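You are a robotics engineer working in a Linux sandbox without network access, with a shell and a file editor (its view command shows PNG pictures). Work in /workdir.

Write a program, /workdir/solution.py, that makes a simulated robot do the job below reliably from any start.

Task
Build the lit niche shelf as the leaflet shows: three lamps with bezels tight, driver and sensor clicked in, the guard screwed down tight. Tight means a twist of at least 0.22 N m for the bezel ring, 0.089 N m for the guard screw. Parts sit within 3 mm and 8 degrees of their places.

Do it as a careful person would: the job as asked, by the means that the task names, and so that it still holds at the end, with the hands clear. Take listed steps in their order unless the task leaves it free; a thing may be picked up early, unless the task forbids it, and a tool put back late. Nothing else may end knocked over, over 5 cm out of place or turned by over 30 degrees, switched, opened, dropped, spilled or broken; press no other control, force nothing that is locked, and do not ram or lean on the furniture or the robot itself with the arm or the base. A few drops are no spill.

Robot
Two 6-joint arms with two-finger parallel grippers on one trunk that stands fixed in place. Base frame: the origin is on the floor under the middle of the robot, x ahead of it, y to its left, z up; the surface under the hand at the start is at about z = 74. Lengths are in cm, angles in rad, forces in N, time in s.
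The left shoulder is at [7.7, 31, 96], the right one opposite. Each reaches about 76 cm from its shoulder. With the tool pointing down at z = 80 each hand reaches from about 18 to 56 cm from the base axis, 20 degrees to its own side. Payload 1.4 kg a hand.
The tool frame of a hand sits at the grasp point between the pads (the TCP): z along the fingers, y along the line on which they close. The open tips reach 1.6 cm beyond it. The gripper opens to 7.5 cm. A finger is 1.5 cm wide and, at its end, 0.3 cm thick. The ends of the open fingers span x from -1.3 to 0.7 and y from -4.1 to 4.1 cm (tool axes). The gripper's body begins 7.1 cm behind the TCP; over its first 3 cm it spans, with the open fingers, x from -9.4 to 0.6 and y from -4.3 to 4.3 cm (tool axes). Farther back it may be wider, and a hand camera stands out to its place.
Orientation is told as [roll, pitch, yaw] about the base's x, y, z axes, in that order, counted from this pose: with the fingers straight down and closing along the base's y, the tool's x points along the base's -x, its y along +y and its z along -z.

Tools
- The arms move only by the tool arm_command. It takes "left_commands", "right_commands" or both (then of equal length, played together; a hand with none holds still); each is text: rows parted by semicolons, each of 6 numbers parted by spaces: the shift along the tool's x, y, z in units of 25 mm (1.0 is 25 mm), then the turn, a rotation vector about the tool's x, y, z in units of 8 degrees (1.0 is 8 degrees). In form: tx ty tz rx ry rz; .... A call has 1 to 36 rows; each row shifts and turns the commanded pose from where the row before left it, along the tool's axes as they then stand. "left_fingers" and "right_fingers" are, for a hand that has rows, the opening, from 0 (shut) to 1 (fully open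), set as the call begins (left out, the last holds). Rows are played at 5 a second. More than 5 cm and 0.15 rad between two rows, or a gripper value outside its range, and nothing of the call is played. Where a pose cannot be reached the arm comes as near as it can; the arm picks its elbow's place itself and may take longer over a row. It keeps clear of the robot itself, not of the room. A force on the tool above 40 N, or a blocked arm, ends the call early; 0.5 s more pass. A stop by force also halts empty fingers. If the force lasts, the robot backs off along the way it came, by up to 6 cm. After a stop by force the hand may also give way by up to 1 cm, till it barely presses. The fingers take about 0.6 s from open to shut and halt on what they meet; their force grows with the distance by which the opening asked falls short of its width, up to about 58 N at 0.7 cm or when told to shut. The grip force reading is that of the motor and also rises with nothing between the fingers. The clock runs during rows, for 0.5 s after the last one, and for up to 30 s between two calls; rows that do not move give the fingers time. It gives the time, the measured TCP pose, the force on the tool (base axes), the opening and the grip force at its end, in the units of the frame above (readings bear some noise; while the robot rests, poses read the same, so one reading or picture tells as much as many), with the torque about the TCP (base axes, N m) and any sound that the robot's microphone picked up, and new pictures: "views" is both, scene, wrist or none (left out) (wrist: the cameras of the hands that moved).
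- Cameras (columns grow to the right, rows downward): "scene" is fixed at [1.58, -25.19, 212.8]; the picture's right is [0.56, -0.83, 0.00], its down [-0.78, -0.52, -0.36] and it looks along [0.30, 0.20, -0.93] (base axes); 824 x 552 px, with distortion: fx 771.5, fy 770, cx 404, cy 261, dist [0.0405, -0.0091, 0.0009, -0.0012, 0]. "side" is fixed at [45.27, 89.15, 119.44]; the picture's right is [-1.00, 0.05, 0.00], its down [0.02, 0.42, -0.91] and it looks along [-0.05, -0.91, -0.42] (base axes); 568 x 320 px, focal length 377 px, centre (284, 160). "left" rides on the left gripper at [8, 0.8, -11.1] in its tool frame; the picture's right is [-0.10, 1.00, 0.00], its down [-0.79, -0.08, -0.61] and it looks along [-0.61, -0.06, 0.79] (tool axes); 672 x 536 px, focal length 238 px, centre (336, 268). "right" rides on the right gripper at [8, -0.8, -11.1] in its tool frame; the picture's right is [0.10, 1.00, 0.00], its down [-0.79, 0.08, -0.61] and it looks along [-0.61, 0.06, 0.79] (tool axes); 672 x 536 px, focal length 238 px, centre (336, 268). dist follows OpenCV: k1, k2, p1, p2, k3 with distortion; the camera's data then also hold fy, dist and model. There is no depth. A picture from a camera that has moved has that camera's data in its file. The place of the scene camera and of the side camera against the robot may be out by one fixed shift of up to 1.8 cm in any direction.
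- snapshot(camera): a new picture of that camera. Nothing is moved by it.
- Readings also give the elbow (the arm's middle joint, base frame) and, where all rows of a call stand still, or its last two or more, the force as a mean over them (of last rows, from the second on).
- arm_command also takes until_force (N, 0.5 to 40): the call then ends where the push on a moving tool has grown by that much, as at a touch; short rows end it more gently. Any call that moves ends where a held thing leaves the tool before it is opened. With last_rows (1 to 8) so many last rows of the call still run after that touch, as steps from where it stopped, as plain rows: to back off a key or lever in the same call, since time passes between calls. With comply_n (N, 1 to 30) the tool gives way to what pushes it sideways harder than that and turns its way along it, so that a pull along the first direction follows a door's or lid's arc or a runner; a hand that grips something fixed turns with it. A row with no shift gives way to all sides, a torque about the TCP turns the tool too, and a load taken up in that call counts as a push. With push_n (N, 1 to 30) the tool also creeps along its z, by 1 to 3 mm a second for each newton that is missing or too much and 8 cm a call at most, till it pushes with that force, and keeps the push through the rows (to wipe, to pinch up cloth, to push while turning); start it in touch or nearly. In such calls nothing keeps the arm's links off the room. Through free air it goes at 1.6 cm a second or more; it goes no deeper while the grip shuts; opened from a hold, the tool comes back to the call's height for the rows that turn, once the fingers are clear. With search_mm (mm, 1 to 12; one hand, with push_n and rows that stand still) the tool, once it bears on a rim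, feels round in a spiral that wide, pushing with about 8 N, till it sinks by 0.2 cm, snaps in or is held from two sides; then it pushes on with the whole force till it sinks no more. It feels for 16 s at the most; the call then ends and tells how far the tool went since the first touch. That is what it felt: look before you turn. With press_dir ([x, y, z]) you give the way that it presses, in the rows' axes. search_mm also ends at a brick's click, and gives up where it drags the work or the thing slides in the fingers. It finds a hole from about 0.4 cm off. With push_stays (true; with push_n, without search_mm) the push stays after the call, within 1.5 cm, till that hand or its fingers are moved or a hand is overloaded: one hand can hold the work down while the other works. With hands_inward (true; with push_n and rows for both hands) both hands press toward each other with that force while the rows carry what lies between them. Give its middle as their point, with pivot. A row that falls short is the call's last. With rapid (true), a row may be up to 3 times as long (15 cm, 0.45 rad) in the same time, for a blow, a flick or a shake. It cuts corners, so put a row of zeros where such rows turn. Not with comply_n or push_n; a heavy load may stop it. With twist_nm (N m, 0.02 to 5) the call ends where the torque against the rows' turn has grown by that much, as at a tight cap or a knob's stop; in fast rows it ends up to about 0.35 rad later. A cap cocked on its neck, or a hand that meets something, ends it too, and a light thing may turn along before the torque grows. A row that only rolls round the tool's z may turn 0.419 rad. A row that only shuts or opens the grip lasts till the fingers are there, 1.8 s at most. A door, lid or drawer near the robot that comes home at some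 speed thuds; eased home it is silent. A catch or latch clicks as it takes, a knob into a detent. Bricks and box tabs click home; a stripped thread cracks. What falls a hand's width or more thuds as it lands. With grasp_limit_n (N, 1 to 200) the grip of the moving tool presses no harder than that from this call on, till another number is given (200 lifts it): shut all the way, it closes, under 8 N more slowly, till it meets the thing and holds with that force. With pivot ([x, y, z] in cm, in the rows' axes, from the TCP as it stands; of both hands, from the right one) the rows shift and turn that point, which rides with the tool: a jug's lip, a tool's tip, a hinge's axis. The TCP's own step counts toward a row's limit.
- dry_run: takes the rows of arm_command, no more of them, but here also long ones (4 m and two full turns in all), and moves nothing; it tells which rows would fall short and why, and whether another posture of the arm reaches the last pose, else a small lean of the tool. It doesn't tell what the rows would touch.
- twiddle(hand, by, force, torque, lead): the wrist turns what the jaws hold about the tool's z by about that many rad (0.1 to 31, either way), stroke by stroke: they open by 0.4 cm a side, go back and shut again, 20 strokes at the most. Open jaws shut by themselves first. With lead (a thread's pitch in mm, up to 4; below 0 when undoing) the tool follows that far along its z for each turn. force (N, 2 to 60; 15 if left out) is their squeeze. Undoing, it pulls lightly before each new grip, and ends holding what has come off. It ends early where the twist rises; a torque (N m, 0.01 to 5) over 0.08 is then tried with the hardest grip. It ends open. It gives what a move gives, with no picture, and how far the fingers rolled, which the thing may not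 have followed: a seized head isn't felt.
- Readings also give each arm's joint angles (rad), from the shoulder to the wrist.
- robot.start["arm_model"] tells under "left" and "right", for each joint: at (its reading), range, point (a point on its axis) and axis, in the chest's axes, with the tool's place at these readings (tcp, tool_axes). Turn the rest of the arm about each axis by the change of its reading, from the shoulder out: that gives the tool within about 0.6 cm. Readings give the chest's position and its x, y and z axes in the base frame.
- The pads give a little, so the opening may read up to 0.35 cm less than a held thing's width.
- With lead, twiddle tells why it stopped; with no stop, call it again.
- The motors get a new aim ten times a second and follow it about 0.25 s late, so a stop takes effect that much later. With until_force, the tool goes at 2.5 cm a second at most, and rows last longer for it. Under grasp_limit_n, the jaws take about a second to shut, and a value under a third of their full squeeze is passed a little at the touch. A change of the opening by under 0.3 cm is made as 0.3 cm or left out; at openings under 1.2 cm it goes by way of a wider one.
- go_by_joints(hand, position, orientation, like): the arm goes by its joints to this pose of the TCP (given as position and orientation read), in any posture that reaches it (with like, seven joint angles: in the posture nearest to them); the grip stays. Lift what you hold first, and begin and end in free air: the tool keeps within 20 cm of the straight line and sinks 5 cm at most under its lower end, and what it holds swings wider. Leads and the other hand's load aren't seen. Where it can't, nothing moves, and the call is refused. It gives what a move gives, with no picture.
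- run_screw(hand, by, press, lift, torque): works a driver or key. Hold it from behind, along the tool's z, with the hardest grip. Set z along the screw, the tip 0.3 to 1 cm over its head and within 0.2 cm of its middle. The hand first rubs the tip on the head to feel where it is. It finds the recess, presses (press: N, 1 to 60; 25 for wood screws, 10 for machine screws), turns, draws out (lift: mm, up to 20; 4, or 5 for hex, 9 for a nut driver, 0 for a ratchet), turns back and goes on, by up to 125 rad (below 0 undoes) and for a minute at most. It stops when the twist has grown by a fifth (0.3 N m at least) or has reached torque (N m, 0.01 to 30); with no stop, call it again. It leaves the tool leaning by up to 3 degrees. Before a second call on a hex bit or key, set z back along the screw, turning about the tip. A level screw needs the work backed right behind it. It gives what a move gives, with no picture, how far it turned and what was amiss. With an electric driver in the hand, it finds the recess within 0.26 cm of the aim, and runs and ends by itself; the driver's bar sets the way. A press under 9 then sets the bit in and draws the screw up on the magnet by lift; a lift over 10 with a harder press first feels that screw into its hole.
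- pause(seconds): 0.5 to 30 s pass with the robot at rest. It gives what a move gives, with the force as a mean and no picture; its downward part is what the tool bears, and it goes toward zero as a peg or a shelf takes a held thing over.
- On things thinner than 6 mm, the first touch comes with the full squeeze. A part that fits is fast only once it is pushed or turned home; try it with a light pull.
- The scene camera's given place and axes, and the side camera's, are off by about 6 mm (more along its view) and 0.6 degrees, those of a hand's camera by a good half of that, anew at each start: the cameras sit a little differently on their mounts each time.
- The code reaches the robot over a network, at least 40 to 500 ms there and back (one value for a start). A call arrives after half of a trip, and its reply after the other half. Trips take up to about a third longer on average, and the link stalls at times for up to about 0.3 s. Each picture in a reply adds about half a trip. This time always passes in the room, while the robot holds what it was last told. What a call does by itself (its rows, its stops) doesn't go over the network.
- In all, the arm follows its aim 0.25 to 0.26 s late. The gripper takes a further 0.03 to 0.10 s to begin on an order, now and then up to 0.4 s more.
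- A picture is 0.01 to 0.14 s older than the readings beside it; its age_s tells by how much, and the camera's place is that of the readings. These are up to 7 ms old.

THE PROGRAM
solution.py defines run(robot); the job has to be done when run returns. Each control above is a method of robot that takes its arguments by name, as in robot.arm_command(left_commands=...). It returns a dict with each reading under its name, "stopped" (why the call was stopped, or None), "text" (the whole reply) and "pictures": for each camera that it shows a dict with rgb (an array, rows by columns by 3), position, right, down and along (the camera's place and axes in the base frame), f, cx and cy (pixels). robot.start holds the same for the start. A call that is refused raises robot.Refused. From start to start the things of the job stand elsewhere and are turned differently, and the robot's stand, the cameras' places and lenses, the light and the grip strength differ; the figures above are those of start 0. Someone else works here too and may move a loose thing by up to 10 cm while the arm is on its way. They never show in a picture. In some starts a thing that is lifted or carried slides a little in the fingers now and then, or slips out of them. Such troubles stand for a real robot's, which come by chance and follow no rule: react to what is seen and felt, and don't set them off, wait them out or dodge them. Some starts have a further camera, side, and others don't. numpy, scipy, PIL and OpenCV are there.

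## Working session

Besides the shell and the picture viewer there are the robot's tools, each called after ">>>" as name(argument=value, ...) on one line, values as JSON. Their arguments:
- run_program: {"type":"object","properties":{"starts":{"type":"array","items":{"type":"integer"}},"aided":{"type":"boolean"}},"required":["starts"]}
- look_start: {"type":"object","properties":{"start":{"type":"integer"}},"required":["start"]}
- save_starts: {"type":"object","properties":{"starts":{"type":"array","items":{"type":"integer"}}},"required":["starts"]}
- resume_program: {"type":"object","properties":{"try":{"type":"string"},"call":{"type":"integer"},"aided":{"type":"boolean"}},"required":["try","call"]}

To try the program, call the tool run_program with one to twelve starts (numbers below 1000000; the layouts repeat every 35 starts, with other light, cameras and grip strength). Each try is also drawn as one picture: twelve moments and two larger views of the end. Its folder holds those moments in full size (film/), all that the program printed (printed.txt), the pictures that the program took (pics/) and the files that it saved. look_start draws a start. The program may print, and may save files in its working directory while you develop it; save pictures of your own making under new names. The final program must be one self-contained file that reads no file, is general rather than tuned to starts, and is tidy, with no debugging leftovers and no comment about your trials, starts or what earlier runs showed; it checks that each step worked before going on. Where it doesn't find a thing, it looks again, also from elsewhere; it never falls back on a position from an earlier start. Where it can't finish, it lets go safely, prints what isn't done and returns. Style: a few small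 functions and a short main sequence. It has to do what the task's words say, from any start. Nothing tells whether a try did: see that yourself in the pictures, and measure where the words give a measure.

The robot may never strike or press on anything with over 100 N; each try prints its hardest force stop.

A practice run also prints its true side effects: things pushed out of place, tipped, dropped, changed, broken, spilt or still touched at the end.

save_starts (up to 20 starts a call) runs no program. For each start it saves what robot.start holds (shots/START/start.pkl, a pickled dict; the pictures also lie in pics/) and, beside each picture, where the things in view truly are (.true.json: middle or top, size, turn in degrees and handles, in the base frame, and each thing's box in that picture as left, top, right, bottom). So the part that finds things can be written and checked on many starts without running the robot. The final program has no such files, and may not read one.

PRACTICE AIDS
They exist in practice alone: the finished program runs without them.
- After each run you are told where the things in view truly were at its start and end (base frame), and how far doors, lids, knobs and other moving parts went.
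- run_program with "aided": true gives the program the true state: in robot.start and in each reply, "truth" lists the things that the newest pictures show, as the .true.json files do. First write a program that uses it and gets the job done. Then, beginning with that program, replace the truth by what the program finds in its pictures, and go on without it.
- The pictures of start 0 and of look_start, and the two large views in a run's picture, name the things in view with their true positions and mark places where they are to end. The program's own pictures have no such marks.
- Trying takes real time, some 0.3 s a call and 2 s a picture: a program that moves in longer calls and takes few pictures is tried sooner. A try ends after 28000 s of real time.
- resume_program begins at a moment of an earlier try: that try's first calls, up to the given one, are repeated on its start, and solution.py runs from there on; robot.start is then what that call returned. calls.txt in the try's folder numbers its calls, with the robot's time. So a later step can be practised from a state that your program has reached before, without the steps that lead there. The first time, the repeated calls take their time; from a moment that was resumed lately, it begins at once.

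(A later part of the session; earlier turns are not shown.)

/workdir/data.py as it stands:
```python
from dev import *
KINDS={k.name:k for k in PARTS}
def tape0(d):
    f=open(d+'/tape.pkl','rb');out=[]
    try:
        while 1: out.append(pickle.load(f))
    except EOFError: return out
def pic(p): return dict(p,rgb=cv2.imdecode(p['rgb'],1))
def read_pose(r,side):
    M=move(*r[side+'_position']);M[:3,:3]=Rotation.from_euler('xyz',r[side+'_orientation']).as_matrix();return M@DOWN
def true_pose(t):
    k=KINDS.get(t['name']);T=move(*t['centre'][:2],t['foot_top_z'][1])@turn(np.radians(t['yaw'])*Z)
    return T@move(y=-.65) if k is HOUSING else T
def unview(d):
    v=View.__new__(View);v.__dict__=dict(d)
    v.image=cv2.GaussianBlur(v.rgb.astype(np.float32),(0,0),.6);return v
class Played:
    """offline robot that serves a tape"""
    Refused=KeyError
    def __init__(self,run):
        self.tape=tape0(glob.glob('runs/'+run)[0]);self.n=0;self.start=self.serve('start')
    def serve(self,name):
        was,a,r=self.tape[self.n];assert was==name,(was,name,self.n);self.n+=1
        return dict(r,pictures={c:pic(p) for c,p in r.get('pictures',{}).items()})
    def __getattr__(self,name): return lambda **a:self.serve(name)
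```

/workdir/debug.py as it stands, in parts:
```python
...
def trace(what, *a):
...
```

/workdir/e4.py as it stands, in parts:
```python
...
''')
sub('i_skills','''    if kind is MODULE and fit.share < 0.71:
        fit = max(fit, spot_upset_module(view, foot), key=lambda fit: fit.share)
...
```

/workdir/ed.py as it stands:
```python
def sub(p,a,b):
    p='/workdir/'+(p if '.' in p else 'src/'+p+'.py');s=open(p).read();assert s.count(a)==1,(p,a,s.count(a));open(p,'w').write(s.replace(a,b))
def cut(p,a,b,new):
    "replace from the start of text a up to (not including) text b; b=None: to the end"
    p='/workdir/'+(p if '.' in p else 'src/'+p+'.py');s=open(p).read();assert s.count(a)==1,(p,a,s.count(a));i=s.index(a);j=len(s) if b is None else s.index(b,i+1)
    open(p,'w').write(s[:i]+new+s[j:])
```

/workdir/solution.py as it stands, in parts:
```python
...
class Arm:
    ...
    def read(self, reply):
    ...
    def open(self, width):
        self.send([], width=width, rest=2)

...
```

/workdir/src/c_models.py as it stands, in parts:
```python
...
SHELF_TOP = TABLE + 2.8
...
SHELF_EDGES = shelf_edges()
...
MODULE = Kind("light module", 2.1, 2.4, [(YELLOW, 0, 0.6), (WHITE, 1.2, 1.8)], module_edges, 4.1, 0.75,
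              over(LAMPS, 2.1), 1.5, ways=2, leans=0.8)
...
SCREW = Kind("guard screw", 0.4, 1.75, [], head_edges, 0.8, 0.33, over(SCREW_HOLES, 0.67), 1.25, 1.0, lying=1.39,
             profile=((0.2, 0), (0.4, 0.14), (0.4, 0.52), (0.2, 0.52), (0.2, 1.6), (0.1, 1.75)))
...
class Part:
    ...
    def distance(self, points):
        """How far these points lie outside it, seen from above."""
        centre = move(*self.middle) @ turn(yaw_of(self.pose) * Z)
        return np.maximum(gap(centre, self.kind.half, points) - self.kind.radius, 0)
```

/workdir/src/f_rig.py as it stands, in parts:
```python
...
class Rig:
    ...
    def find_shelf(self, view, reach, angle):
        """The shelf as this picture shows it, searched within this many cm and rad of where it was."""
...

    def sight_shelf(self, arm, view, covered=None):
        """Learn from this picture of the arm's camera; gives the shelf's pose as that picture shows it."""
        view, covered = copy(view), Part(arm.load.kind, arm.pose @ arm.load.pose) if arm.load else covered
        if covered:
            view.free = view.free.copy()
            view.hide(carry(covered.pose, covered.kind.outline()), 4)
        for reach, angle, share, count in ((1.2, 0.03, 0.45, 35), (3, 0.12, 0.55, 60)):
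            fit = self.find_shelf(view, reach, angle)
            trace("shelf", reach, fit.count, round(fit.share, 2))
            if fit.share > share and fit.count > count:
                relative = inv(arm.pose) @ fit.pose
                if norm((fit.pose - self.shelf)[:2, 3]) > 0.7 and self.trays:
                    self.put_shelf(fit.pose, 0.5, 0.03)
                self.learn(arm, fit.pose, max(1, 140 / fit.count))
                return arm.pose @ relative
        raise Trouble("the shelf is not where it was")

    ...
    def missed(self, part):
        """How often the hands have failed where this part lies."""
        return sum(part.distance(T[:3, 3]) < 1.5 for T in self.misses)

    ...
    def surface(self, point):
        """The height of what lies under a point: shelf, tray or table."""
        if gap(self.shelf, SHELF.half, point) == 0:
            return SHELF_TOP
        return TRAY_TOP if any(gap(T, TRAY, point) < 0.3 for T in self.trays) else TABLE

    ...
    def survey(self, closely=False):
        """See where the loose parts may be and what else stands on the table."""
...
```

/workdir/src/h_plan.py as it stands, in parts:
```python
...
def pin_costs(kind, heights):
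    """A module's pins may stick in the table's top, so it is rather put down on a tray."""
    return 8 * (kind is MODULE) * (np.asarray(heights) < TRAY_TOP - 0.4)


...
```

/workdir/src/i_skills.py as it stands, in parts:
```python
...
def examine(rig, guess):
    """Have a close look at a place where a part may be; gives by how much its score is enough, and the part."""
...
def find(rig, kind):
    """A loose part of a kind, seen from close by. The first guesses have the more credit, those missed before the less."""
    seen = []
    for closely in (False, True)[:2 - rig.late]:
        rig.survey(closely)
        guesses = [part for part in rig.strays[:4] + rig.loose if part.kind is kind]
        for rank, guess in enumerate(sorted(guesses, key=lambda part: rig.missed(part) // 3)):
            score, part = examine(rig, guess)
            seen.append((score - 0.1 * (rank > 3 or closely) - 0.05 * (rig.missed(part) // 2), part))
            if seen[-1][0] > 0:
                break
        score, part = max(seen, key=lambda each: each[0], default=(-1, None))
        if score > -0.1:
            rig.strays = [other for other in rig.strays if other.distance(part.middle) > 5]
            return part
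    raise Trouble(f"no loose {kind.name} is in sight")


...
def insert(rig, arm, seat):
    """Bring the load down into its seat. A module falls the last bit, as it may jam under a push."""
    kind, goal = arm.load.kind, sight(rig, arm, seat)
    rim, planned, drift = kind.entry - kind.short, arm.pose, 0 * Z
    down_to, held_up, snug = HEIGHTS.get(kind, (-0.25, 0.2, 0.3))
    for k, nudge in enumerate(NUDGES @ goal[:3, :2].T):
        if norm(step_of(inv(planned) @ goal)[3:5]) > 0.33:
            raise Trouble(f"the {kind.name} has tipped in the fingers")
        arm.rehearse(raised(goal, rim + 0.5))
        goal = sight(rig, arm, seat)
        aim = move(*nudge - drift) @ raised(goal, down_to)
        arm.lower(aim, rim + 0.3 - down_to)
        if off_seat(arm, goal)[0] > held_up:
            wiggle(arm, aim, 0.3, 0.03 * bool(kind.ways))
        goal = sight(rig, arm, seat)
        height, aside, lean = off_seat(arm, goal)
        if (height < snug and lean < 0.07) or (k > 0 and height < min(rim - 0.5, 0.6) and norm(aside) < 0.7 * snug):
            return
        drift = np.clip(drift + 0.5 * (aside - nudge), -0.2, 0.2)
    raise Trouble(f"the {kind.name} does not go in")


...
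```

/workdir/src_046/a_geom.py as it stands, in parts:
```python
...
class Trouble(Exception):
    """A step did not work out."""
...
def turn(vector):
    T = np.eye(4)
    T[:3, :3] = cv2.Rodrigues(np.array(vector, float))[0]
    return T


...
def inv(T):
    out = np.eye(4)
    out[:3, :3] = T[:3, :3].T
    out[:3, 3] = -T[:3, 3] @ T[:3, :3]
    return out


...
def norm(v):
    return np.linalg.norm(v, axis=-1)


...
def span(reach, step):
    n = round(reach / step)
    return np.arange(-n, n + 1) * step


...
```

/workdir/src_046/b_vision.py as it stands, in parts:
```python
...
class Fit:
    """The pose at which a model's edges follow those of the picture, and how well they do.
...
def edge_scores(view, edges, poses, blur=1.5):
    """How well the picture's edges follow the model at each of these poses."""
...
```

```bash
cd /workdir && cp -r src src_047 && cat > /tmp/e.py <<'E'
import sys; sys.path.insert(0,'/workdir')
from ed import *
sub('f_rig','''    def sight_shelf(self, arm, view, covered=None):''','''    def shelf_fits(self, view):
        """Fits of the shelf from ever wider searches, each with the share and the number of edge points it should have.

        The last is for a camera that may look some degrees beside where it is thought to.
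        """
        if self.trays:
            yield self.find_shelf(view, 1.2, 0.03), 0.45, 35
            yield self.find_shelf(view, 3, 0.12), 0.55, 60
        swings = np.array([view.pose @ turn(a * X + b * Y) @ inv(view.pose) for a in span(0.22, 0.016) for b in span(0.22, 0.016)])
        poses = np.concatenate([swings @ self.shelf @ turn(a * Z) for a in span(0.12, 0.04)])
        best = poses[np.argsort(-edge_scores(view, SHELF_EDGES[::3], poses, 2.5))[:6]]
        fits = [Fit(view, self.shelf_edges, T, [1.5] * 3 + [0.06] * 3, (8, 6, 4, 3, 2, 2)) for T in best]
        yield max(fits, key=lambda fit: fit.score), 0.62, 120

    def sight_shelf(self, arm, view, covered=None):''')
sub('f_rig','''        for reach, angle, share, count in ((1.2, 0.03, 0.45, 35), (3, 0.12, 0.55, 60)):
            fit = self.find_shelf(view, reach, angle)
            trace("shelf", reach, fit.count, round(fit.share, 2))
''','''        for fit, share, count in self.shelf_fits(view):
            trace("shelf", {35: 1.2, 60: 3}.get(count, 9), fit.count, round(fit.share, 2))
''')
sub('h_plan','return 8 * (kind is MODULE)','return 12 * (kind is MODULE)')
sub('i_skills','''    seen = []
    for closely in (False, True)[:2 - rig.late]:
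        rig.survey(closely)
        guesses = [part for part in rig.strays[:4] + rig.loose if part.kind is kind]
        for rank, guess in enumerate(sorted(guesses, key=lambda part: rig.missed(part) // 3)):
            score, part = examine(rig, guess)
            seen.append((score - 0.1 * (rank > 3 or closely) - 0.05 * (rig.missed(part) // 2), part))
''','''    def shunned(part):
        in_the_way = kind is not SCREW and any(other.distance(part.middle) == 0 for other in on_shelf)
        return -1 if in_the_way else rig.missed(part)

    seen, on_shelf = [], [part for part in rig.strays[:4] if rig.surface(part.middle) == SHELF_TOP]
    for closely in (False, True)[:2 - rig.late]:
        rig.survey(closely)
        guesses = [part for part in rig.strays[:4] + rig.loose if part.kind is kind]
        for rank, guess in enumerate(sorted(guesses, key=lambda part: shunned(part) // 3)):
            score, part = examine(rig, guess)
            seen.append((score - 0.1 * (rank > 3 or closely) - 0.05 * (max(shunned(part), 0) // 2), part))
''')
sub('i_skills','''        if (height < snug and lean < 0.07) or (k > 0 and height < min(rim - 0.5, 0.6) and norm(aside) < 0.7 * snug):
            return
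''','''        if (height < snug and lean < 0.07) or (k > 0 and height < min(rim - 0.5, 0.7) and norm(aside) < 0.7 * snug):
            return
        if height > rim + 0.6 and k > 0:
            rig.strays.insert(0, Part(kind, rig.shelf @ seat))
            raise Trouble(f"something lies in the seat of the {kind.name}")
''')
E
python3 /tmp/e.py; cat y6.py y0.py; grep -n MISHAPS src/a_geom.py; cat b.sh; sed -n 1,60p src/a_geom.py
```

```text
def now(rig): return max(arm.reply['time_s'] for arm in rig.arms)
_persist = persist
def persist(rig, step, *a):
    name = step.__name__ if not a else (a[0].name if isinstance(a[0], Kind) else 'fix-' + a[0].kind.name.split()[-1]).split()[-1]
    if a and isinstance(a[0], Kind): name += str([T is a[1] for T in a[0].seats].index(True))
    t = now(rig); say('=====', name, 'at', round(t), time.strftime('%H:%M:%S'), 'cpu', round(time.process_time()))
    try: _persist(rig, step, *a); say('##', name, 'OK', round(now(rig) - t))
    except MISHAPS as e: say('##', name, 'FAILED', e); raise
SIDE[0] = True; LIMIT[0] = 3300; TRIES = 6
_steps = steps_left
def steps_left(rig): return [s for s in _steps(rig) if 'guard' in s[0] or 'driver' in s[0]]
def twist_test(rig, part, tag, grips):
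    out = np.sign(part.pose[0, 3] - POCKET[0]); facing = wrap(yaw_of(rig.shelf) + PI * (out < 0))
    w = Wrench(rig, part, carry(part.pose, [0.1 * out, 0, -0.5]), facing - span(1.7, 0.13)[6:], 1.35); arm = w.arm
    if tag == 'run':
        for _ in range(2): w.stroke(45, 2)
    for grip, thr in grips:
        arm.shut(grip); sq = arm.squeeze; y0 = yaw_of(arm.pose @ DOWN); tq = arm.reply[arm.side + '_ft_torque'][2]; lag = (arm.q - arm.aim)[5]; res = 'free'
        try: arm.send(w.aims(w.yaws[0] - 0.04 * np.arange(1, 25), 2), twist_nm=thr)
        except Stopped as e: res = 'STOP'
        yaw = yaw_of(arm.pose @ DOWN); part.turned += wrap(y0 - yaw)
        say('   TWIST', tag, thr, res, 'grip', sq, arm.width, 'turned %.2f' % wrap(y0 - yaw), 'tq', tq, arm.reply[arm.side + '_ft_torque'][2], 'lag %.0f %.0f' % (1e3 * lag, 1e3 * (arm.q - arm.aim)[5]))
        arm.send(w.aims([yaw, yaw]), width=w.width)
        try: w.hop_back(int(np.argmin(abs(wrap(w.yaws - yaw)))))
        except Stopped: w.leave(); w.engage()
    w.leave()
_tighten = tighten_screw
def tighten_screw(rig, part):
    first = not any(p.fast for p in rig.fitted if p.kind is SCREW)
    if first and part.turned == 0: twist_test(rig, part, 'run', [(45, t) for t in (.04, .07, .1)])
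    _tighten(rig, part)
    if first:
        with suppress(Trouble): twist_test(rig, part, 'tight', [(45, t) for t in (.07, .1, .13, .17, .22)] + [(56, .13), (56, .17)])
_move = move_shelf
def move_shelf(rig):
    _move(rig)
    if getattr(rig, 'tried', 0): return
    rig.tried = 1; rng = np.random.default_rng(int(rig.shelf[0, 3] * 1000)); gone = []
    for i in range(7):
        try:
            rig.strays = [p for p in rig.strays if all(p.distance(g) > 2 for g in gone)]
            part = find(rig, MODULE)
            if any(part.distance(g) < 2 for g in gone): break
            arm, grasp, _, _ = plan(rig, part, None); pick(rig, arm, part, grasp)
            g = Ground(rig, part); z = (TABLE, TRAY_TOP)[i % 2]
            ps = [p for p in g.free_places(MODULE, np.array([42, 35]), 40) if p[2] == z and p[1] > 10]
            if not ps and z > TABLE: ps = [part.middle * [1, 1, 0] + z * Z] if rig.surface(part.middle) == z else [carry(rig.trays[0], [-3.5, 4.5, 0])]
            tilt = rng.choice([0, 0.08]); held = arm.pose @ arm.load.pose
            Ts = np.array([MODULE.resting(R, p) for p in ps[:5] for R in MODULE.on_side(12, tilt)])
            c = costs(arm, g, Ts @ inv(arm.load.pose), 5.8); T = Ts[np.argmin(c)]
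            if np.isinf(c.min()): put(rig, arm); continue
            put(rig, arm, T); arm.look()
            t = min((x for x in arm.reply['truth'] if 'module' in x['name']), key=lambda x: norm(np.array(x['centre']) - T[:3, 3]))
            say('   MODULE', z, tilt, T[:2, 3], t['foot_top_z'])
            if t['foot_top_z'][1] < z + 2: gone.append(T[:3, 3]); rig.misses += [T] * 9
        except Trouble as e: say('   TROUBLE exp', e); recover(rig)
def now(rig): return max(arm.reply['time_s'] for arm in rig.arms)
_persist = persist
def persist(rig, step, *a):
    name = step.__name__ if not a else (a[0].name if isinstance(a[0], Kind) else 'fix-' + a[0].kind.name.split()[-1]).split()[-1]
    if a and isinstance(a[0], Kind): name += str([T is a[1] for T in a[0].seats].index(True))
    t = now(rig); say('=====', name, 'at', round(t), time.strftime('%H:%M:%S'), 'cpu', round(time.process_time()))
    try: _persist(rig, step, *a); say('##', name, 'OK', round(now(rig) - t))
    except MISHAPS as e: say('##', name, 'FAILED', e); raise
27:MISHAPS = (Trouble, ValueError, IndexError, cv2.error)  # the last three come of pictures that show nothing useful
#!/bin/bash
cd /workdir && python3 build.py "$1" $2 $3
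from contextlib import suppress
from copy import copy
from dataclasses import dataclass, field

import cv2
import numpy as np
from scipy.linalg import block_diag
from scipy.spatial.transform import Rotation

TABLE = 74.0
X, Y, Z = np.eye(3)
PI = np.pi


class Trouble(Exception):
    """A step did not work out."""


class Unreachable(Trouble):
    """No hand can get there."""


class Stopped(Trouble):
    """A move ended early."""


MISHAPS = (Trouble, ValueError, IndexError, cv2.error)  # the last three come of pictures that show nothing useful


# ---------------------------------------------------------------- poses (4 x 4, cm and rad)

def move(x=0.0, y=0.0, z=0.0):
    T = np.eye(4)
    T[:3, 3] = x, y, z
    return T


def turn(vector):
    T = np.eye(4)
    T[:3, :3] = cv2.Rodrigues(np.array(vector, float))[0]
    return T


def spin(axis, angle):
    """The turn about an axis for an angle, or the turns for an array of them."""
    K, a = np.pad(np.cross(np.eye(3), axis), (0, 1)), np.asarray(angle)[..., None, None]
    return np.eye(4) + np.sin(a) * K + (1 - np.cos(a)) * (K @ K)


def inv(T):
    out = np.eye(4)
    out[:3, :3] = T[:3, :3].T
    out[:3, 3] = -T[:3, 3] @ T[:3, :3]
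    return out


def step_of(T):
    """Shift and rotation vector of a pose."""
    return np.r_[T[:3, 3], Rotation.from_matrix(T[:3, :3]).as_rotvec()]
```

```bash
cd /workdir && (cat y0.py; echo 'LIMIT[0] = 2100'; grep '_steps' y6.py) > y8.py && tail -4 y8.py && ./b.sh y8.py && cp solution.py runs/sol_048.py && python3 -c "
import ast;ast.parse(open('solution.py').read())" && cat mock.py | head -40
```

```text
    except MISHAPS as e: say('##', name, 'FAILED', e); raise
LIMIT[0] = 2100
_steps = steps_left
def steps_left(rig): return [s for s in _steps(rig) if 'guard' in s[0] or 'driver' in s[0]]
from data import *
class Mock:
    """ideal arms without contacts; pictures are stale"""
    Refused=KeyError
    def __init__(self,played,rig):
        self.start=played.start;self.r=dict(rig.arms[0].reply);self.t=0
        self.cmd={a.side:forward(a.aim,a.sign) for a in rig.arms};self.w={s:7.5 for s in SIDES};self.thing=0;self.rows=0
    def reply(self):
        r=dict(self.r,stopped=None,text='',pictures=self.start['pictures'],time_s=self.t)
        for s,T in self.cmd.items():
            r[s+'_position']=T[:3,3];r[s+'_orientation']=Rotation.from_matrix((T@DOWN)[:3,:3]).as_euler('xyz');r[s+'_width']=max(self.w[s],self.thing);r[s+'_grasp_force']=50
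        return r
    def arm_command(self,**a):
        assert 1<=a.get('grasp_limit_n',1)<=200
        for s in SIDES:
            if s+'_commands' in a:
                rows=a[s+'_commands'].split(';');assert len(rows)<=36 and rows[0]
                for row in rows:
                    v=np.array(row.split(),float)*np.repeat([2.5,np.radians(8)],3);assert norm(v[:3])<5 and norm(v[3:])<.15
                    self.cmd[s]=self.cmd[s]@pose_of(v);self.t+=.2
                self.t+=.7
                if s+'_fingers' in a: self.w[s]=7.5*a[s+'_fingers']
        return self.reply()
    def go_by_joints(self,hand,position,orientation):
        M=move(*position);M[:3,:3]=Rotation.from_euler('xyz',orientation).as_matrix();self.cmd[hand]=M@DOWN;self.t+=1;return self.reply()
    def snapshot(self,camera): return self.reply()
def mocked(run='040_start5'):
    r=Played(run);rig=Rig(r);rig.calibrate();m=Mock(r,rig);rig.robot=m
    for a in rig.arms: a.robot=m
    rig.survey();rig.sight_shelf=lambda *a:rig.shelf
    return rig,m
```

>>> run_program(starts=[42,54,55,69,48,46,50,57,37,45,53,61], aided=true)

```text
start 42: the program ran to its end; ended at 1688 s after 641 calls; force stops 0; side effects: none; picture: runs/048_start42/film.png
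truly, at the start (base frame, cm): niche shelf middle [44.6, 12.7, 75.4], turned 10.0 degrees; lamp housing middle [36.5, 48.3, 76.2], turned -88.0 degrees; light module middle [46.2, 48.7, 76.2], turned -88.0 degrees; diffuser middle [58.1, 49.9, 75.5], turned -122.0 degrees; lamp housing middle [36.8, 39.4, 76.2], turned -88.0 degrees; light module middle [46.5, 39.7, 76.2], turned -88.0 degrees; diffuser middle [54.5, 39.9, 75.5], turned -88.0 degrees; lamp housing middle [37.1, 30.4, 76.2], turned -88.0 degrees; light module middle [45.8, 26.8, 75.8], turned 179.0 degrees; diffuser middle [66.6, 34.4, 74.6], turned 46.0 degrees; driver guard middle [51.1, -17.8, 75.5], turned -90.0 degrees; bezel ring middle [36.0, -12.0, 76.0], turned -90.0 degrees; bezel ring middle [36.5, -22.4, 76.0], turned -90.0 degrees; bezel ring middle [34.2, -31.5, 76.0], turned 80.0 degrees; plug-in driver middle [44.0, -15.8, 76.6], turned -90.0 degrees; touch sensor middle [44.8, -38.5, 75.1], turned 165.0 degrees
truly, at the end (base frame, cm): niche shelf middle [34.5, 10.1, 75.4], turned 91.0 degrees; lamp housing middle [36.5, 48.3, 76.2], turned -88.0 degrees; light module middle [46.2, 48.7, 76.2], turned -88.0 degrees; diffuser middle [58.1, 49.9, 75.5], turned -122.0 degrees; lamp housing middle [36.8, 39.4, 76.2], turned -88.0 degrees; light module middle [46.5, 39.7, 76.2], turned -88.0 degrees; diffuser middle [54.5, 39.9, 75.5], turned -88.0 degrees; lamp housing middle [37.1, 30.4, 76.2], turned -88.0 degrees; light module middle [45.8, 26.8, 75.8], turned 179.0 degrees; diffuser middle [66.6, 34.4, 74.6], turned 46.0 degrees; driver guard middle [29.7, 6.8, 77.4], turned -88.0 degrees; bezel ring middle [34.4, -11.8, 76.0], turned -91.0 degrees; bezel ring middle [34.8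, -22.3, 76.0], turned -90.0 degrees; bezel ring middle [32.4, -31.3, 76.0], turned 79.0 degrees; plug-in driver middle [29.7, 6.8, 76.2], turned 91.0 degrees; touch sensor middle [44.8, -38.5, 75.1], turned 165.0 degrees

start 54: the program ran to its end; ended at 1971 s after 727 calls; force stops 0; side effects: none; picture: runs/048_start54/film.png
truly, at the start (base frame, cm): niche shelf middle [52.5, 0.0, 75.4], turned -156.0 degrees; lamp housing middle [42.0, 37.9, 76.2], turned -90.0 degrees; light module middle [50.9, 39.0, 76.2], turned -30.0 degrees; diffuser middle [59.7, 37.9, 75.5], turned -90.0 degrees; lamp housing middle [42.0, 28.9, 76.2], turned -90.0 degrees; light module middle [51.2, 26.3, 76.2], turned 70.0 degrees; diffuser middle [64.1, 30.4, 75.5], turned 141.0 degrees; lamp housing middle [41.9, 19.9, 76.2], turned -90.0 degrees; light module middle [49.2, 19.7, 76.1], turned -162.0 degrees; diffuser middle [71.2, 19.6, 74.6], turned 140.0 degrees; driver guard middle [56.1, -27.8, 75.5], turned -90.0 degrees; bezel ring middle [41.0, -22.0, 76.0], turned -90.0 degrees; bezel ring middle [41.0, -31.0, 76.0], turned -90.0 degrees; bezel ring middle [36.9, -39.1, 76.0], turned -57.0 degrees; plug-in driver middle [49.0, -25.8, 76.6], turned -90.0 degrees; touch sensor middle [50.0, -34.6, 76.0], turned -52.0 degrees
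truly, at the end (base frame, cm): niche shelf middle [37.8, -1.6, 75.4], turned 90.0 degrees; lamp housing middle [42.0, 37.9, 76.2], turned -90.0 degrees; light module middle [50.9, 39.0, 76.2], turned -30.0 degrees; diffuser middle [59.7, 37.9, 75.5], turned -90.0 degrees; lamp housing middle [42.0, 28.9, 76.2], turned -90.0 degrees; light module middle [51.2, 26.3, 76.2], turned 70.0 degrees; diffuser middle [64.1, 30.4, 75.5], turned 141.0 degrees; lamp housing middle [41.9, 19.9, 76.2], turned -90.0 degrees; light module middle [49.2, 19.7, 76.1], turned -162.0 degrees; diffuser middle [71.2, 19.6, 74.6], turned 140.0 degrees; driver guard middle [32.9, -4.7, 77.4], turned 90.0 degrees; bezel ring middle [40.4, -20.8, 76.0], turned -88.0 degrees; bezel ring middle [40.8, -29.8, 76.0], turned -88.0 degrees; bezel ring middle [37.0, -38.1, 76.0], turned -55.0 degrees; plug-in driver middle [32.9, -4.8, 76.2], turned 90.0 degrees; touch sensor middle [49.9, -33.0, 76.0], turned -50.0 degrees

start 55: the program ran to its end; ended at 1981 s after 788 calls; force stops 0; side effects: none; picture: runs/048_start55/film.png
truly, at the start (base frame, cm): niche shelf middle [48.5, 9.6, 75.4], turned 0.0 degrees; lamp housing middle [30.9, 52.6, 76.0], turned -45.0 degrees; light module middle [46.1, 55.5, 75.2], turned 136.0 degrees; diffuser middle [59.7, 51.2, 75.5], turned -170.0 degrees; lamp housing middle [37.5, 41.0, 76.2], turned -90.0 degrees; light module middle [46.7, 37.6, 76.1], turned -7.0 degrees; diffuser middle [55.2, 41.0, 75.5], turned -90.0 degrees; lamp housing middle [37.5, 32.0, 76.2], turned -90.0 degrees; light module middle [50.8, 25.0, 75.2], turned 125.0 degrees; diffuser middle [71.8, 35.6, 74.6], turned -143.0 degrees; driver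 guard middle [52.1, -22.9, 75.5], turned 86.0 degrees; bezel ring middle [36.2, -5.0, 75.1], turned -163.0 degrees; bezel ring middle [36.0, -21.0, 76.0], turned -90.0 degrees; bezel ring middle [33.2, -32.5, 75.9], turned 15.0 degrees; plug-in driver middle [44.0, -15.8, 76.6], turned -90.0 degrees; touch sensor middle [57.1, -38.0, 75.1], turned -102.0 degrees
truly, at the end (base frame, cm): niche shelf middle [33.0, 9.8, 75.4], turned 91.0 degrees; lamp housing middle [30.9, 52.6, 76.0], turned -45.0 degrees; light module middle [46.1, 55.5, 75.2], turned 136.0 degrees; diffuser middle [59.7, 51.2, 75.5], turned -170.0 degrees; lamp housing middle [37.5, 41.0, 76.2], turned -90.0 degrees; light module middle [46.7, 37.6, 76.1], turned -7.0 degrees; diffuser middle [55.2, 41.0, 75.5], turned -90.0 degrees; lamp housing middle [37.5, 32.0, 76.2], turned -90.0 degrees; light module middle [50.8, 25.0, 75.2], turned 125.0 degrees; diffuser middle [71.8, 35.6, 74.6], turned -143.0 degrees; driver guard middle [28.4, 6.5, 77.4], turned 92.0 degrees; bezel ring middle [39.5, -40.0, 75.1], turned 41.0 degrees; bezel ring middle [36.1, -19.6, 76.0], turned -89.0 degrees; bezel ring middle [33.0, -31.9, 75.8], turned 25.0 degrees; plug-in driver middle [28.3, 6.5, 76.2], turned 91.0 degrees; touch sensor middle [57.1, -38.0, 75.1], turned -102.0 degrees

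start 69: the program ran to its end; ended at 1966 s after 733 calls; force stops 1, the hardest at 58 N; side effects: niche led1 on the floor; picture: runs/048_start69/film.png
truly, at the start (base frame, cm): niche shelf middle [56.2, -4.0, 75.4], turned -15.0 degrees; lamp housing middle [42.7, 40.6, 76.2], turned -91.0 degrees; light module middle [52.7, 37.4, 76.1], turned -101.0 degrees; diffuser middle [66.0, 42.1, 75.3], turned 89.0 degrees; lamp housing middle [42.5, 31.6, 76.2], turned -91.0 degrees; light module middle [40.7, 14.3, 75.2], turned -83.0 degrees; diffuser middle [60.3, 31.3, 75.5], turned -91.0 degrees; lamp housing middle [42.4, 22.6, 76.2], turned -91.0 degrees; light module middle [52.9, 24.8, 76.2], turned 57.0 degrees; diffuser middle [66.2, 17.9, 75.1], turned 67.0 degrees; driver guard middle [56.1, -27.8, 75.5], turned -90.0 degrees; bezel ring middle [41.0, -22.0, 76.0], turned -90.0 degrees; bezel ring middle [41.0, -31.0, 76.0], turned -90.0 degrees; bezel ring middle [49.6, -44.4, 75.9], turned 17.0 degrees; plug-in driver middle [49.0, -25.8, 76.6], turned -90.0 degrees; touch sensor middle [58.5, -43.2, 76.0], turned -59.0 degrees
truly, at the end (base frame, cm): niche shelf middle [37.7, -0.8, 75.4], turned 89.0 degrees; lamp housing middle [42.7, 40.6, 76.2], turned -91.0 degrees; light module middle [52.7, 37.4, 76.1], turned -101.0 degrees; diffuser middle [66.0, 42.1, 75.3], turned 89.0 degrees; lamp housing middle [42.5, 31.6, 76.2], turned -91.0 degrees; light module middle [53.9, 106.4, 2.1], turned -27.0 degrees; diffuser middle [60.3, 31.3, 75.5], turned -91.0 degrees; lamp housing middle [42.4, 22.6, 76.2], turned -91.0 degrees; light module middle [52.9, 24.8, 76.2], turned 57.0 degrees; diffuser middle [66.2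, 17.9, 75.1], turned 67.0 degrees; driver guard middle [32.8, -3.9, 77.4], turned -91.0 degrees; bezel ring middle [42.1, -21.9, 76.0], turned -89.0 degrees; bezel ring middle [42.2, -30.9, 76.0], turned -89.0 degrees; bezel ring middle [50.7, -44.6, 75.8], turned 8.0 degrees; plug-in driver middle [32.8, -3.9, 76.2], turned 89.0 degrees; touch sensor middle [59.9, -42.8, 76.0], turned -58.0 degrees

start 48: the program ran to its end; ended at 1855 s after 618 calls; force stops 1, the hardest at 40 N; side effects: none; picture: runs/048_start48/film.png
truly, at the start (base frame, cm): niche shelf middle [41.2, 2.7, 75.4], turned -160.0 degrees; lamp housing middle [32.5, 45.0, 76.2], turned -90.0 degrees; light module middle [40.9, 49.2, 75.5], turned 75.0 degrees; diffuser middle [50.2, 45.0, 75.5], turned -90.0 degrees; lamp housing middle [32.5, 36.0, 76.2], turned -90.0 degrees; light module middle [40.6, 33.2, 76.1], turned -147.0 degrees; diffuser middle [52.2, 35.6, 75.5], turned -9.0 degrees; lamp housing middle [32.5, 27.0, 76.2], turned -90.0 degrees; light module middle [42.2, 27.0, 76.2], turned -90.0 degrees; diffuser middle [64.4, 30.9, 74.6], turned -92.0 degrees; driver guard middle [46.1, -22.8, 75.5], turned -90.0 degrees; bezel ring middle [31.0, -17.0, 76.0], turned -90.0 degrees; bezel ring middle [31.0, -26.0, 76.0], turned -90.0 degrees; bezel ring middle [27.6, -35.2, 76.0], turned -13.0 degrees; plug-in driver middle [38.4, -24.2, 76.6], turned -107.0 degrees; touch sensor middle [25.6, -24.2, 75.1], turned -6.0 degrees
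truly, at the end (base frame, cm): niche shelf middle [31.7, 4.6, 75.4], turned 89.0 degrees; lamp housing middle [32.5, 45.0, 76.2], turned -90.0 degrees; light module middle [40.9, 49.2, 75.5], turned 75.0 degrees; diffuser middle [50.2, 45.0, 75.5], turned -90.0 degrees; lamp housing middle [32.5, 36.0, 76.2], turned -90.0 degrees; light module middle [40.6, 33.2, 76.1], turned -147.0 degrees; diffuser middle [52.2, 35.6, 75.5], turned -9.0 degrees; lamp housing middle [32.5, 27.0, 76.2], turned -90.0 degrees; light module middle [42.2, 27.0, 76.2], turned -90.0 degrees; diffuser middle [64.4, 30.9, 74.6], turned -92.0 degrees; driver guard middle [26.9, 1.6, 77.4], turned -91.0 degrees; bezel ring middle [31.1, -15.4, 76.0], turned -90.0 degrees; bezel ring middle [31.1, -24.4, 76.0], turned -90.0 degrees; bezel ring middle [27.8, -33.6, 76.0], turned -13.0 degrees; plug-in driver middle [26.8, 1.5, 76.2], turned 89.0 degrees; touch sensor middle [25.6, -24.2, 75.1], turned -6.0 degrees
solution.py:1840: RuntimeWarning: invalid value encountered in divide
  leading = (tips * weights[..., None]).sum(1) / weights.sum(1)[:, None]

start 46: the program ran to its end; ended at 2101 s after 777 calls; force stops 0; side effects: none; picture: runs/048_start46/film.png
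truly, at the start (base frame, cm): niche shelf middle [56.2, 0.5, 75.4], turned 28.0 degrees; lamp housing middle [42.9, 39.4, 76.2], turned -90.0 degrees; light module middle [52.7, 39.4, 76.2], turned -90.0 degrees; diffuser middle [65.1, 38.9, 75.5], turned -89.0 degrees; lamp housing middle [43.0, 30.4, 76.2], turned -90.0 degrees; light module middle [52.7, 30.4, 76.2], turned -90.0 degrees; diffuser middle [60.7, 30.4, 75.5], turned -90.0 degrees; lamp housing middle [43.0, 21.4, 76.2], turned -90.0 degrees; light module middle [52.7, 21.4, 76.2], turned -90.0 degrees; diffuser middle [63.5, 23.4, 75.5], turned -67.0 degrees; driver guard middle [56.8, -24.3, 75.5], turned 89.0 degrees; bezel ring middle [41.4, -21.1, 76.0], turned -93.0 degrees; bezel ring middle [42.3, -29.9, 76.0], turned 91.0 degrees; bezel ring middle [40.2, -43.5, 75.9], turned 36.0 degrees; plug-in driver middle [49.2, -25.3, 76.6], turned -93.0 degrees; touch sensor middle [49.6, -42.5, 76.0], turned 3.0 degrees
truly, at the end (base frame, cm): niche shelf middle [37.8, -0.3, 75.4], turned 91.0 degrees; lamp housing middle [42.9, 39.4, 76.2], turned -90.0 degrees; light module middle [52.7, 39.4, 76.2], turned -90.0 degrees; diffuser middle [65.1, 38.9, 75.5], turned -89.0 degrees; lamp housing middle [43.0, 30.4, 76.2], turned -90.0 degrees; light module middle [52.7, 30.4, 76.2], turned -90.0 degrees; diffuser middle [59.1, 39.1, 75.5], turned -93.0 degrees; lamp housing middle [43.0, 21.4, 76.2], turned -90.0 degrees; light module middle [52.7, 21.4, 76.2], turned -90.0 degrees; diffuser middle [63.5, 23.4, 75.5], turned -67.0 degrees; driver guard middle [33.0, -3.5, 77.4], turned -89.0 degrees; bezel ring middle [46.5, -50.8, 75.1], turned 130.0 degrees; bezel ring middle [41.2,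 -28.7, 76.0], turned 88.0 degrees; bezel ring middle [39.0, -43.2, 75.7], turned 51.0 degrees; plug-in driver middle [33.0, -3.6, 76.2], turned 91.0 degrees; touch sensor middle [47.9, -41.6, 76.0], turned 0.0 degrees
EXC

start 50: the program ran to its end; ended at 2103 s after 801 calls; force stops 0; side effects: niche screw0 is still touched; picture: runs/048_start50/film.png
truly, at the start (base frame, cm): niche shelf middle [52.6, -4.4, 75.4], turned 7.0 degrees; lamp housing middle [31.4, 43.1, 76.0], turned -56.0 degrees; light module middle [46.3, 42.9, 76.1], turned -144.0 degrees; diffuser middle [55.7, 40.3, 75.5], turned -93.0 degrees; lamp housing middle [37.5, 32.2, 76.2], turned -93.0 degrees; light module middle [36.7, 23.3, 76.1], turned 176.0 degrees; diffuser middle [57.4, 33.1, 75.5], turned -111.0 degrees; lamp housing middle [60.6, 13.2, 75.3], turned 145.0 degrees; light module middle [43.2, 23.8, 76.1], turned -130.0 degrees; diffuser middle [70.1, 25.8, 74.6], turned -75.0 degrees; driver guard middle [51.1, -27.8, 75.5], turned -90.0 degrees; bezel ring middle [36.0, -22.0, 76.0], turned -90.0 degrees; bezel ring middle [36.0, -31.0, 76.0], turned -90.0 degrees; bezel ring middle [36.0, -40.0, 76.0], turned -90.0 degrees; plug-in driver middle [44.0, -25.8, 76.6], turned -90.0 degrees; touch sensor middle [41.9, -40.5, 76.0], turned -176.0 degrees
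truly, at the end (base frame, cm): niche shelf middle [33.4, 0.5, 75.4], turned 91.0 degrees; lamp housing middle [31.4, 43.1, 76.0], turned -56.0 degrees; light module middle [46.3, 42.9, 76.1], turned -144.0 degrees; diffuser middle [55.7, 40.3, 75.5], turned -93.0 degrees; lamp housing middle [37.5, 32.2, 76.2], turned -93.0 degrees; light module middle [36.7, 23.3, 76.1], turned 176.0 degrees; diffuser middle [57.4, 33.1, 75.5], turned -111.0 degrees; lamp housing middle [60.6, 13.2, 75.3], turned 145.0 degrees; light module middle [43.2, 23.8, 76.1], turned -130.0 degrees; diffuser middle [70.1, 25.8, 74.6], turned -75.0 degrees; driver guard middle [28.6, -2.7, 77.4], turned -89.0 degrees; bezel ring middle [36.1, -22.0, 76.0], turned -90.0 degrees; bezel ring middle [36.1, -31.0, 76.0], turned -90.0 degrees; bezel ring middle [36.0, -40.0, 76.0], turned -90.0 degrees; plug-in driver middle [28.6, -2.8, 76.2], turned 91.0 degrees; touch sensor middle [41.9, -40.5, 76.0], turned -176.0 degrees
EXC

start 57: the program ran to its end; ended at 2101 s after 921 calls; force stops 0; side effects: none; picture: runs/048_start57/film.png
truly, at the start (base frame, cm): niche shelf middle [54.2, 0.5, 75.4], turned -164.0 degrees; lamp housing middle [42.5, 40.0, 76.2], turned -90.0 degrees; light module middle [52.2, 40.0, 76.2], turned -90.0 degrees; diffuser middle [80.1, 27.8, 74.6], turned 149.0 degrees; lamp housing middle [42.5, 31.0, 76.2], turned -90.0 degrees; light module middle [53.3, 27.1, 76.1], turned 114.0 degrees; diffuser middle [62.9, 32.3, 75.5], turned 2.0 degrees; lamp housing middle [42.5, 22.0, 76.2], turned -90.0 degrees; light module middle [54.0, 19.0, 76.1], turned 69.0 degrees; diffuser middle [63.9, 22.6, 75.5], turned -55.0 degrees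; driver guard middle [56.1, -27.8, 75.5], turned -90.0 degrees; bezel ring middle [41.9, -22.9, 76.0], turned -157.0 degrees; bezel ring middle [41.0, -31.0, 76.0], turned -90.0 degrees; bezel ring middle [42.4, -44.5, 75.9], turned 121.0 degrees; plug-in driver middle [49.0, -25.8, 76.6], turned -90.0 degrees; touch sensor middle [51.7, -47.9, 75.1], turned -56.0 degrees
truly, at the end (base frame, cm): niche shelf middle [38.0, 0.5, 75.4], turned 90.0 degrees; lamp housing middle [42.5, 40.0, 76.2], turned -90.0 degrees; light module middle [52.2, 40.0, 76.2], turned -90.0 degrees; diffuser middle [80.1, 27.8, 74.6], turned 149.0 degrees; lamp housing middle [42.5, 31.0, 76.2], turned -90.0 degrees; light module middle [53.3, 27.1, 76.1], turned 114.0 degrees; diffuser middle [62.9, 32.3, 75.5], turned 2.0 degrees; lamp housing middle [42.5, 22.0, 76.2], turned -90.0 degrees; light module middle [54.0, 19.0, 76.1], turned 69.0 degrees; diffuser middle [63.9, 22.6, 75.5], turned -55.0 degrees; driver guard middle [33.2, -2.6, 77.4], turned -90.0 degrees; bezel ring middle [41.9, -22.9, 76.0], turned -157.0 degrees; bezel ring middle [41.0, -31.0, 76.0], turned -90.0 degrees; bezel ring middle [42.4, -44.5, 75.9], turned 121.0 degrees; plug-in driver middle [33.2, -2.7, 76.2], turned 90.0 degrees; touch sensor middle [51.7, -47.9, 75.1], turned -56.0 degrees
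EXC

start 37: the program ran to its end; ended at 1897 s after 690 calls; force stops 0; side effects: none; picture: runs/048_start37/film.png
truly, at the start (base frame, cm): niche shelf middle [43.2, 0.5, 75.4], turned -4.0 degrees; lamp housing middle [32.4, 44.2, 76.2], turned -90.0 degrees; light module middle [42.2, 44.1, 76.2], turned -90.0 degrees; diffuser middle [59.5, 43.6, 74.6], turned 178.0 degrees; lamp housing middle [32.4, 35.2, 76.2], turned -90.0 degrees; light module middle [42.1, 35.1, 76.2], turned -90.0 degrees; diffuser middle [52.2, 35.5, 75.5], turned -61.0 degrees; lamp housing middle [32.3, 26.2, 76.2], turned -90.0 degrees; light module middle [43.2, 23.2, 76.1], turned 98.0 degrees; diffuser middle [57.4, 25.8, 75.1], turned 126.0 degrees; driver guard middle [46.1, -22.8, 75.5], turned -90.0 degrees; bezel ring middle [32.5, -14.5, 76.0], turned 100.0 degrees; bezel ring middle [31.0, -26.0, 76.0], turned -90.0 degrees; bezel ring middle [26.8, -39.7, 75.7], turned 9.0 degrees; plug-in driver middle [39.0, -20.8, 76.6], turned -90.0 degrees; touch sensor middle [42.2, -37.8, 76.0], turned -22.0 degrees
truly, at the end (base frame, cm): niche shelf middle [31.9, 5.1, 75.4], turned 90.0 degrees; lamp housing middle [32.4, 44.2, 76.2], turned -90.0 degrees; light module middle [42.2, 44.1, 76.2], turned -90.0 degrees; diffuser middle [59.5, 43.6, 74.6], turned 178.0 degrees; lamp housing middle [32.4, 35.2, 76.2], turned -90.0 degrees; light module middle [42.1, 35.1, 76.2], turned -90.0 degrees; diffuser middle [52.2, 35.5, 75.5], turned -61.0 degrees; lamp housing middle [32.3, 26.2, 76.2], turned -90.0 degrees; light module middle [43.2, 23.2, 76.1], turned 98.0 degrees; diffuser middle [57.4, 25.8, 75.1], turned 126.0 degrees; driver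 guard middle [27.2, 2.0, 77.4], turned -89.0 degrees; bezel ring middle [32.5, -14.5, 76.0], turned 101.0 degrees; bezel ring middle [31.0, -26.0, 76.0], turned -90.0 degrees; bezel ring middle [26.8, -39.7, 75.7], turned 9.0 degrees; plug-in driver middle [27.2, 1.9, 76.2], turned 91.0 degrees; touch sensor middle [42.2, -37.8, 76.0], turned -22.0 degrees

start 45: the program ran to its end; ended at 1746 s after 683 calls; force stops 0; side effects: none; picture: runs/048_start45/film.png
truly, at the start (base frame, cm): niche shelf middle [48.4, 3.6, 75.4], turned 165.0 degrees; lamp housing middle [29.9, 46.3, 75.8], turned 50.0 degrees; light module middle [42.4, 47.3, 76.1], turned -39.0 degrees; diffuser middle [66.4, 39.5, 74.6], turned 34.0 degrees; lamp housing middle [37.5, 36.0, 76.2], turned -90.0 degrees; light module middle [45.7, 38.9, 76.1], turned 169.0 degrees; diffuser middle [58.3, 34.9, 75.5], turned 100.0 degrees; lamp housing middle [37.5, 27.0, 76.2], turned -90.0 degrees; light module middle [54.4, 20.5, 75.2], turned 41.0 degrees; diffuser middle [66.7, 27.6, 74.6], turned 55.0 degrees; driver guard middle [52.0, -24.5, 75.5], turned -97.0 degrees; bezel ring middle [37.7, -17.0, 76.0], turned -97.0 degrees; bezel ring middle [36.6, -25.9, 76.0], turned -97.0 degrees; bezel ring middle [35.6, -34.8, 76.0], turned -97.0 degrees; plug-in driver middle [45.2, -21.7, 76.6], turned -97.0 degrees; touch sensor middle [48.0, -35.6, 76.0], turned 175.0 degrees
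truly, at the end (base frame, cm): niche shelf middle [33.1, 4.4, 75.4], turned 89.0 degrees; lamp housing middle [29.9, 46.3, 75.8], turned 50.0 degrees; light module middle [42.4, 47.3, 76.1], turned -39.0 degrees; diffuser middle [66.4, 39.5, 74.6], turned 34.0 degrees; lamp housing middle [37.5, 36.0, 76.2], turned -90.0 degrees; light module middle [45.7, 38.9, 76.1], turned 169.0 degrees; diffuser middle [58.3, 34.9, 75.5], turned 100.0 degrees; lamp housing middle [37.5, 27.0, 76.2], turned -90.0 degrees; light module middle [54.4, 20.5, 75.2], turned 41.0 degrees; diffuser middle [66.7, 27.6, 74.6], turned 55.0 degrees; driver guard middle [28.2, 1.3, 77.4], turned -91.0 degrees; bezel ring middle [37.7, -17.0, 76.0], turned -97.0 degrees; bezel ring middle [36.6, -25.9, 76.0], turned -97.0 degrees; bezel ring middle [35.6, -34.8, 76.0], turned -97.0 degrees; plug-in driver middle [28.2, 1.3, 76.2], turned 89.0 degrees; touch sensor middle [48.0, -35.6, 76.0], turned 175.0 degrees

start 53: the program ran to its end; ended at 2100 s after 855 calls; force stops 0; side effects: niche guard is still touched; niche screw1 is still touched; picture: runs/048_start53/film.png
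truly, at the start (base frame, cm): niche shelf middle [35.1, -5.3, 75.4], turned -91.0 degrees; lamp housing middle [26.9, 34.5, 76.2], turned -89.0 degrees; light module middle [36.7, 34.7, 76.2], turned -89.0 degrees; diffuser middle [61.6, 24.2, 74.6], turned -74.0 degrees; lamp housing middle [27.1, 25.5, 76.2], turned -89.0 degrees; light module middle [38.1, 29.3, 76.1], turned 14.0 degrees; diffuser middle [44.9, 25.9, 75.5], turned -89.0 degrees; lamp housing middle [27.4, 16.5, 76.2], turned -89.0 degrees; light module middle [40.5, 14.9, 76.1], turned -33.0 degrees; diffuser middle [55.0, 11.9, 74.6], turned 36.0 degrees; driver guard middle [41.1, -32.8, 75.5], turned -90.0 degrees; bezel ring middle [52.0, -18.9, 75.1], turned 127.0 degrees; bezel ring middle [25.8, -27.6, 76.0], turned -6.0 degrees; bezel ring middle [23.0, -35.9, 76.0], turned -12.0 degrees; plug-in driver middle [34.4, -28.1, 76.6], turned 76.0 degrees; touch sensor middle [32.0, -46.6, 76.0], turned -36.0 degrees
truly, at the end (base frame, cm): niche shelf middle [36.6, -18.9, 77.2], turned -96.0 degrees; lamp housing middle [26.9, 34.5, 76.2], turned -89.0 degrees; light module middle [36.7, 34.7, 76.2], turned -89.0 degrees; diffuser middle [61.6, 24.2, 74.6], turned -74.0 degrees; lamp housing middle [27.1, 25.5, 76.2], turned -89.0 degrees; light module middle [38.1, 29.3, 76.1], turned 14.0 degrees; diffuser middle [44.9, 25.9, 75.5], turned -89.0 degrees; lamp housing middle [27.4, 16.5, 76.2], turned -89.0 degrees; light module middle [40.5, 14.9, 76.1], turned -33.0 degrees; diffuser middle [55.0, 11.9, 74.6], turned 36.0 degrees; driver guard middle [41.9, -16.2, 78.4], turned 84.0 degrees; bezel ring middle [58.3, -14.3, 75.1], turned 127.0 degrees; bezel ring middle [25.6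, -27.8, 76.0], turned -6.0 degrees; bezel ring middle [23.0, -35.9, 76.0], turned -12.0 degrees; plug-in driver middle [41.8, -16.2, 77.3], turned -96.0 degrees; touch sensor middle [32.0, -46.6, 76.0], turned -36.0 degrees
solution.py:1840: RuntimeWarning: invalid value encountered in divide
  leading = (tips * weights[..., None]).sum(1) / weights.sum(1)[:, None]
EXC

start 61: the program ran to its end; ended at 1612 s after 607 calls; force stops 0; side effects: none; picture: runs/048_start61/film.png
truly, at the start (base frame, cm): niche shelf middle [48.7, 5.5, 75.4], turned -152.0 degrees; lamp housing middle [30.8, 43.9, 76.0], turned -178.0 degrees; light module middle [47.2, 45.0, 76.2], turned -90.0 degrees; diffuser middle [74.2, 43.9, 74.6], turned 70.0 degrees; lamp housing middle [37.5, 36.0, 76.2], turned -90.0 degrees; light module middle [47.2, 36.0, 76.2], turned -90.0 degrees; diffuser middle [61.7, 34.3, 75.2], turned -50.0 degrees; lamp housing middle [37.5, 27.0, 76.2], turned -90.0 degrees; light module middle [47.2, 27.0, 76.2], turned -90.0 degrees; diffuser middle [55.2, 27.0, 75.5], turned -90.0 degrees; driver guard middle [50.4, -20.0, 75.5], turned 95.0 degrees; bezel ring middle [36.2, -15.4, 76.0], turned -130.0 degrees; bezel ring middle [36.0, -26.0, 76.0], turned -90.0 degrees; bezel ring middle [36.0, -35.0, 76.0], turned -90.0 degrees; plug-in driver middle [44.0, -20.8, 76.6], turned -90.0 degrees; touch sensor middle [42.2, -35.9, 76.0], turned -86.0 degrees
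truly, at the end (base frame, cm): niche shelf middle [33.9, 4.2, 75.4], turned 89.0 degrees; lamp housing middle [30.8, 43.9, 76.0], turned -178.0 degrees; light module middle [47.2, 45.0, 76.2], turned -90.0 degrees; diffuser middle [74.2, 43.9, 74.6], turned 70.0 degrees; lamp housing middle [37.5, 36.0, 76.2], turned -90.0 degrees; light module middle [47.2, 36.0, 76.2], turned -90.0 degrees; diffuser middle [61.7, 34.3, 75.2], turned -50.0 degrees; lamp housing middle [37.5, 27.0, 76.2], turned -90.0 degrees; light module middle [47.2, 27.0, 76.2], turned -90.0 degrees; diffuser middle [55.2, 27.0, 75.5], turned -90.0 degrees; driver guard middle [29.1, 1.1, 77.4], turned 89.0 degrees; bezel ring middle [36.3, -14.0, 76.0], turned -130.0 degrees; bezel ring middle [36.1, -24.6, 76.0], turned -90.0 degrees; bezel ring middle [36.1, -33.6, 76.0], turned -90.0 degrees; plug-in driver middle [29.1, 1.0, 76.2], turned 89.0 degrees; touch sensor middle [42.3, -34.5, 76.0], turned -86.0 degrees
```

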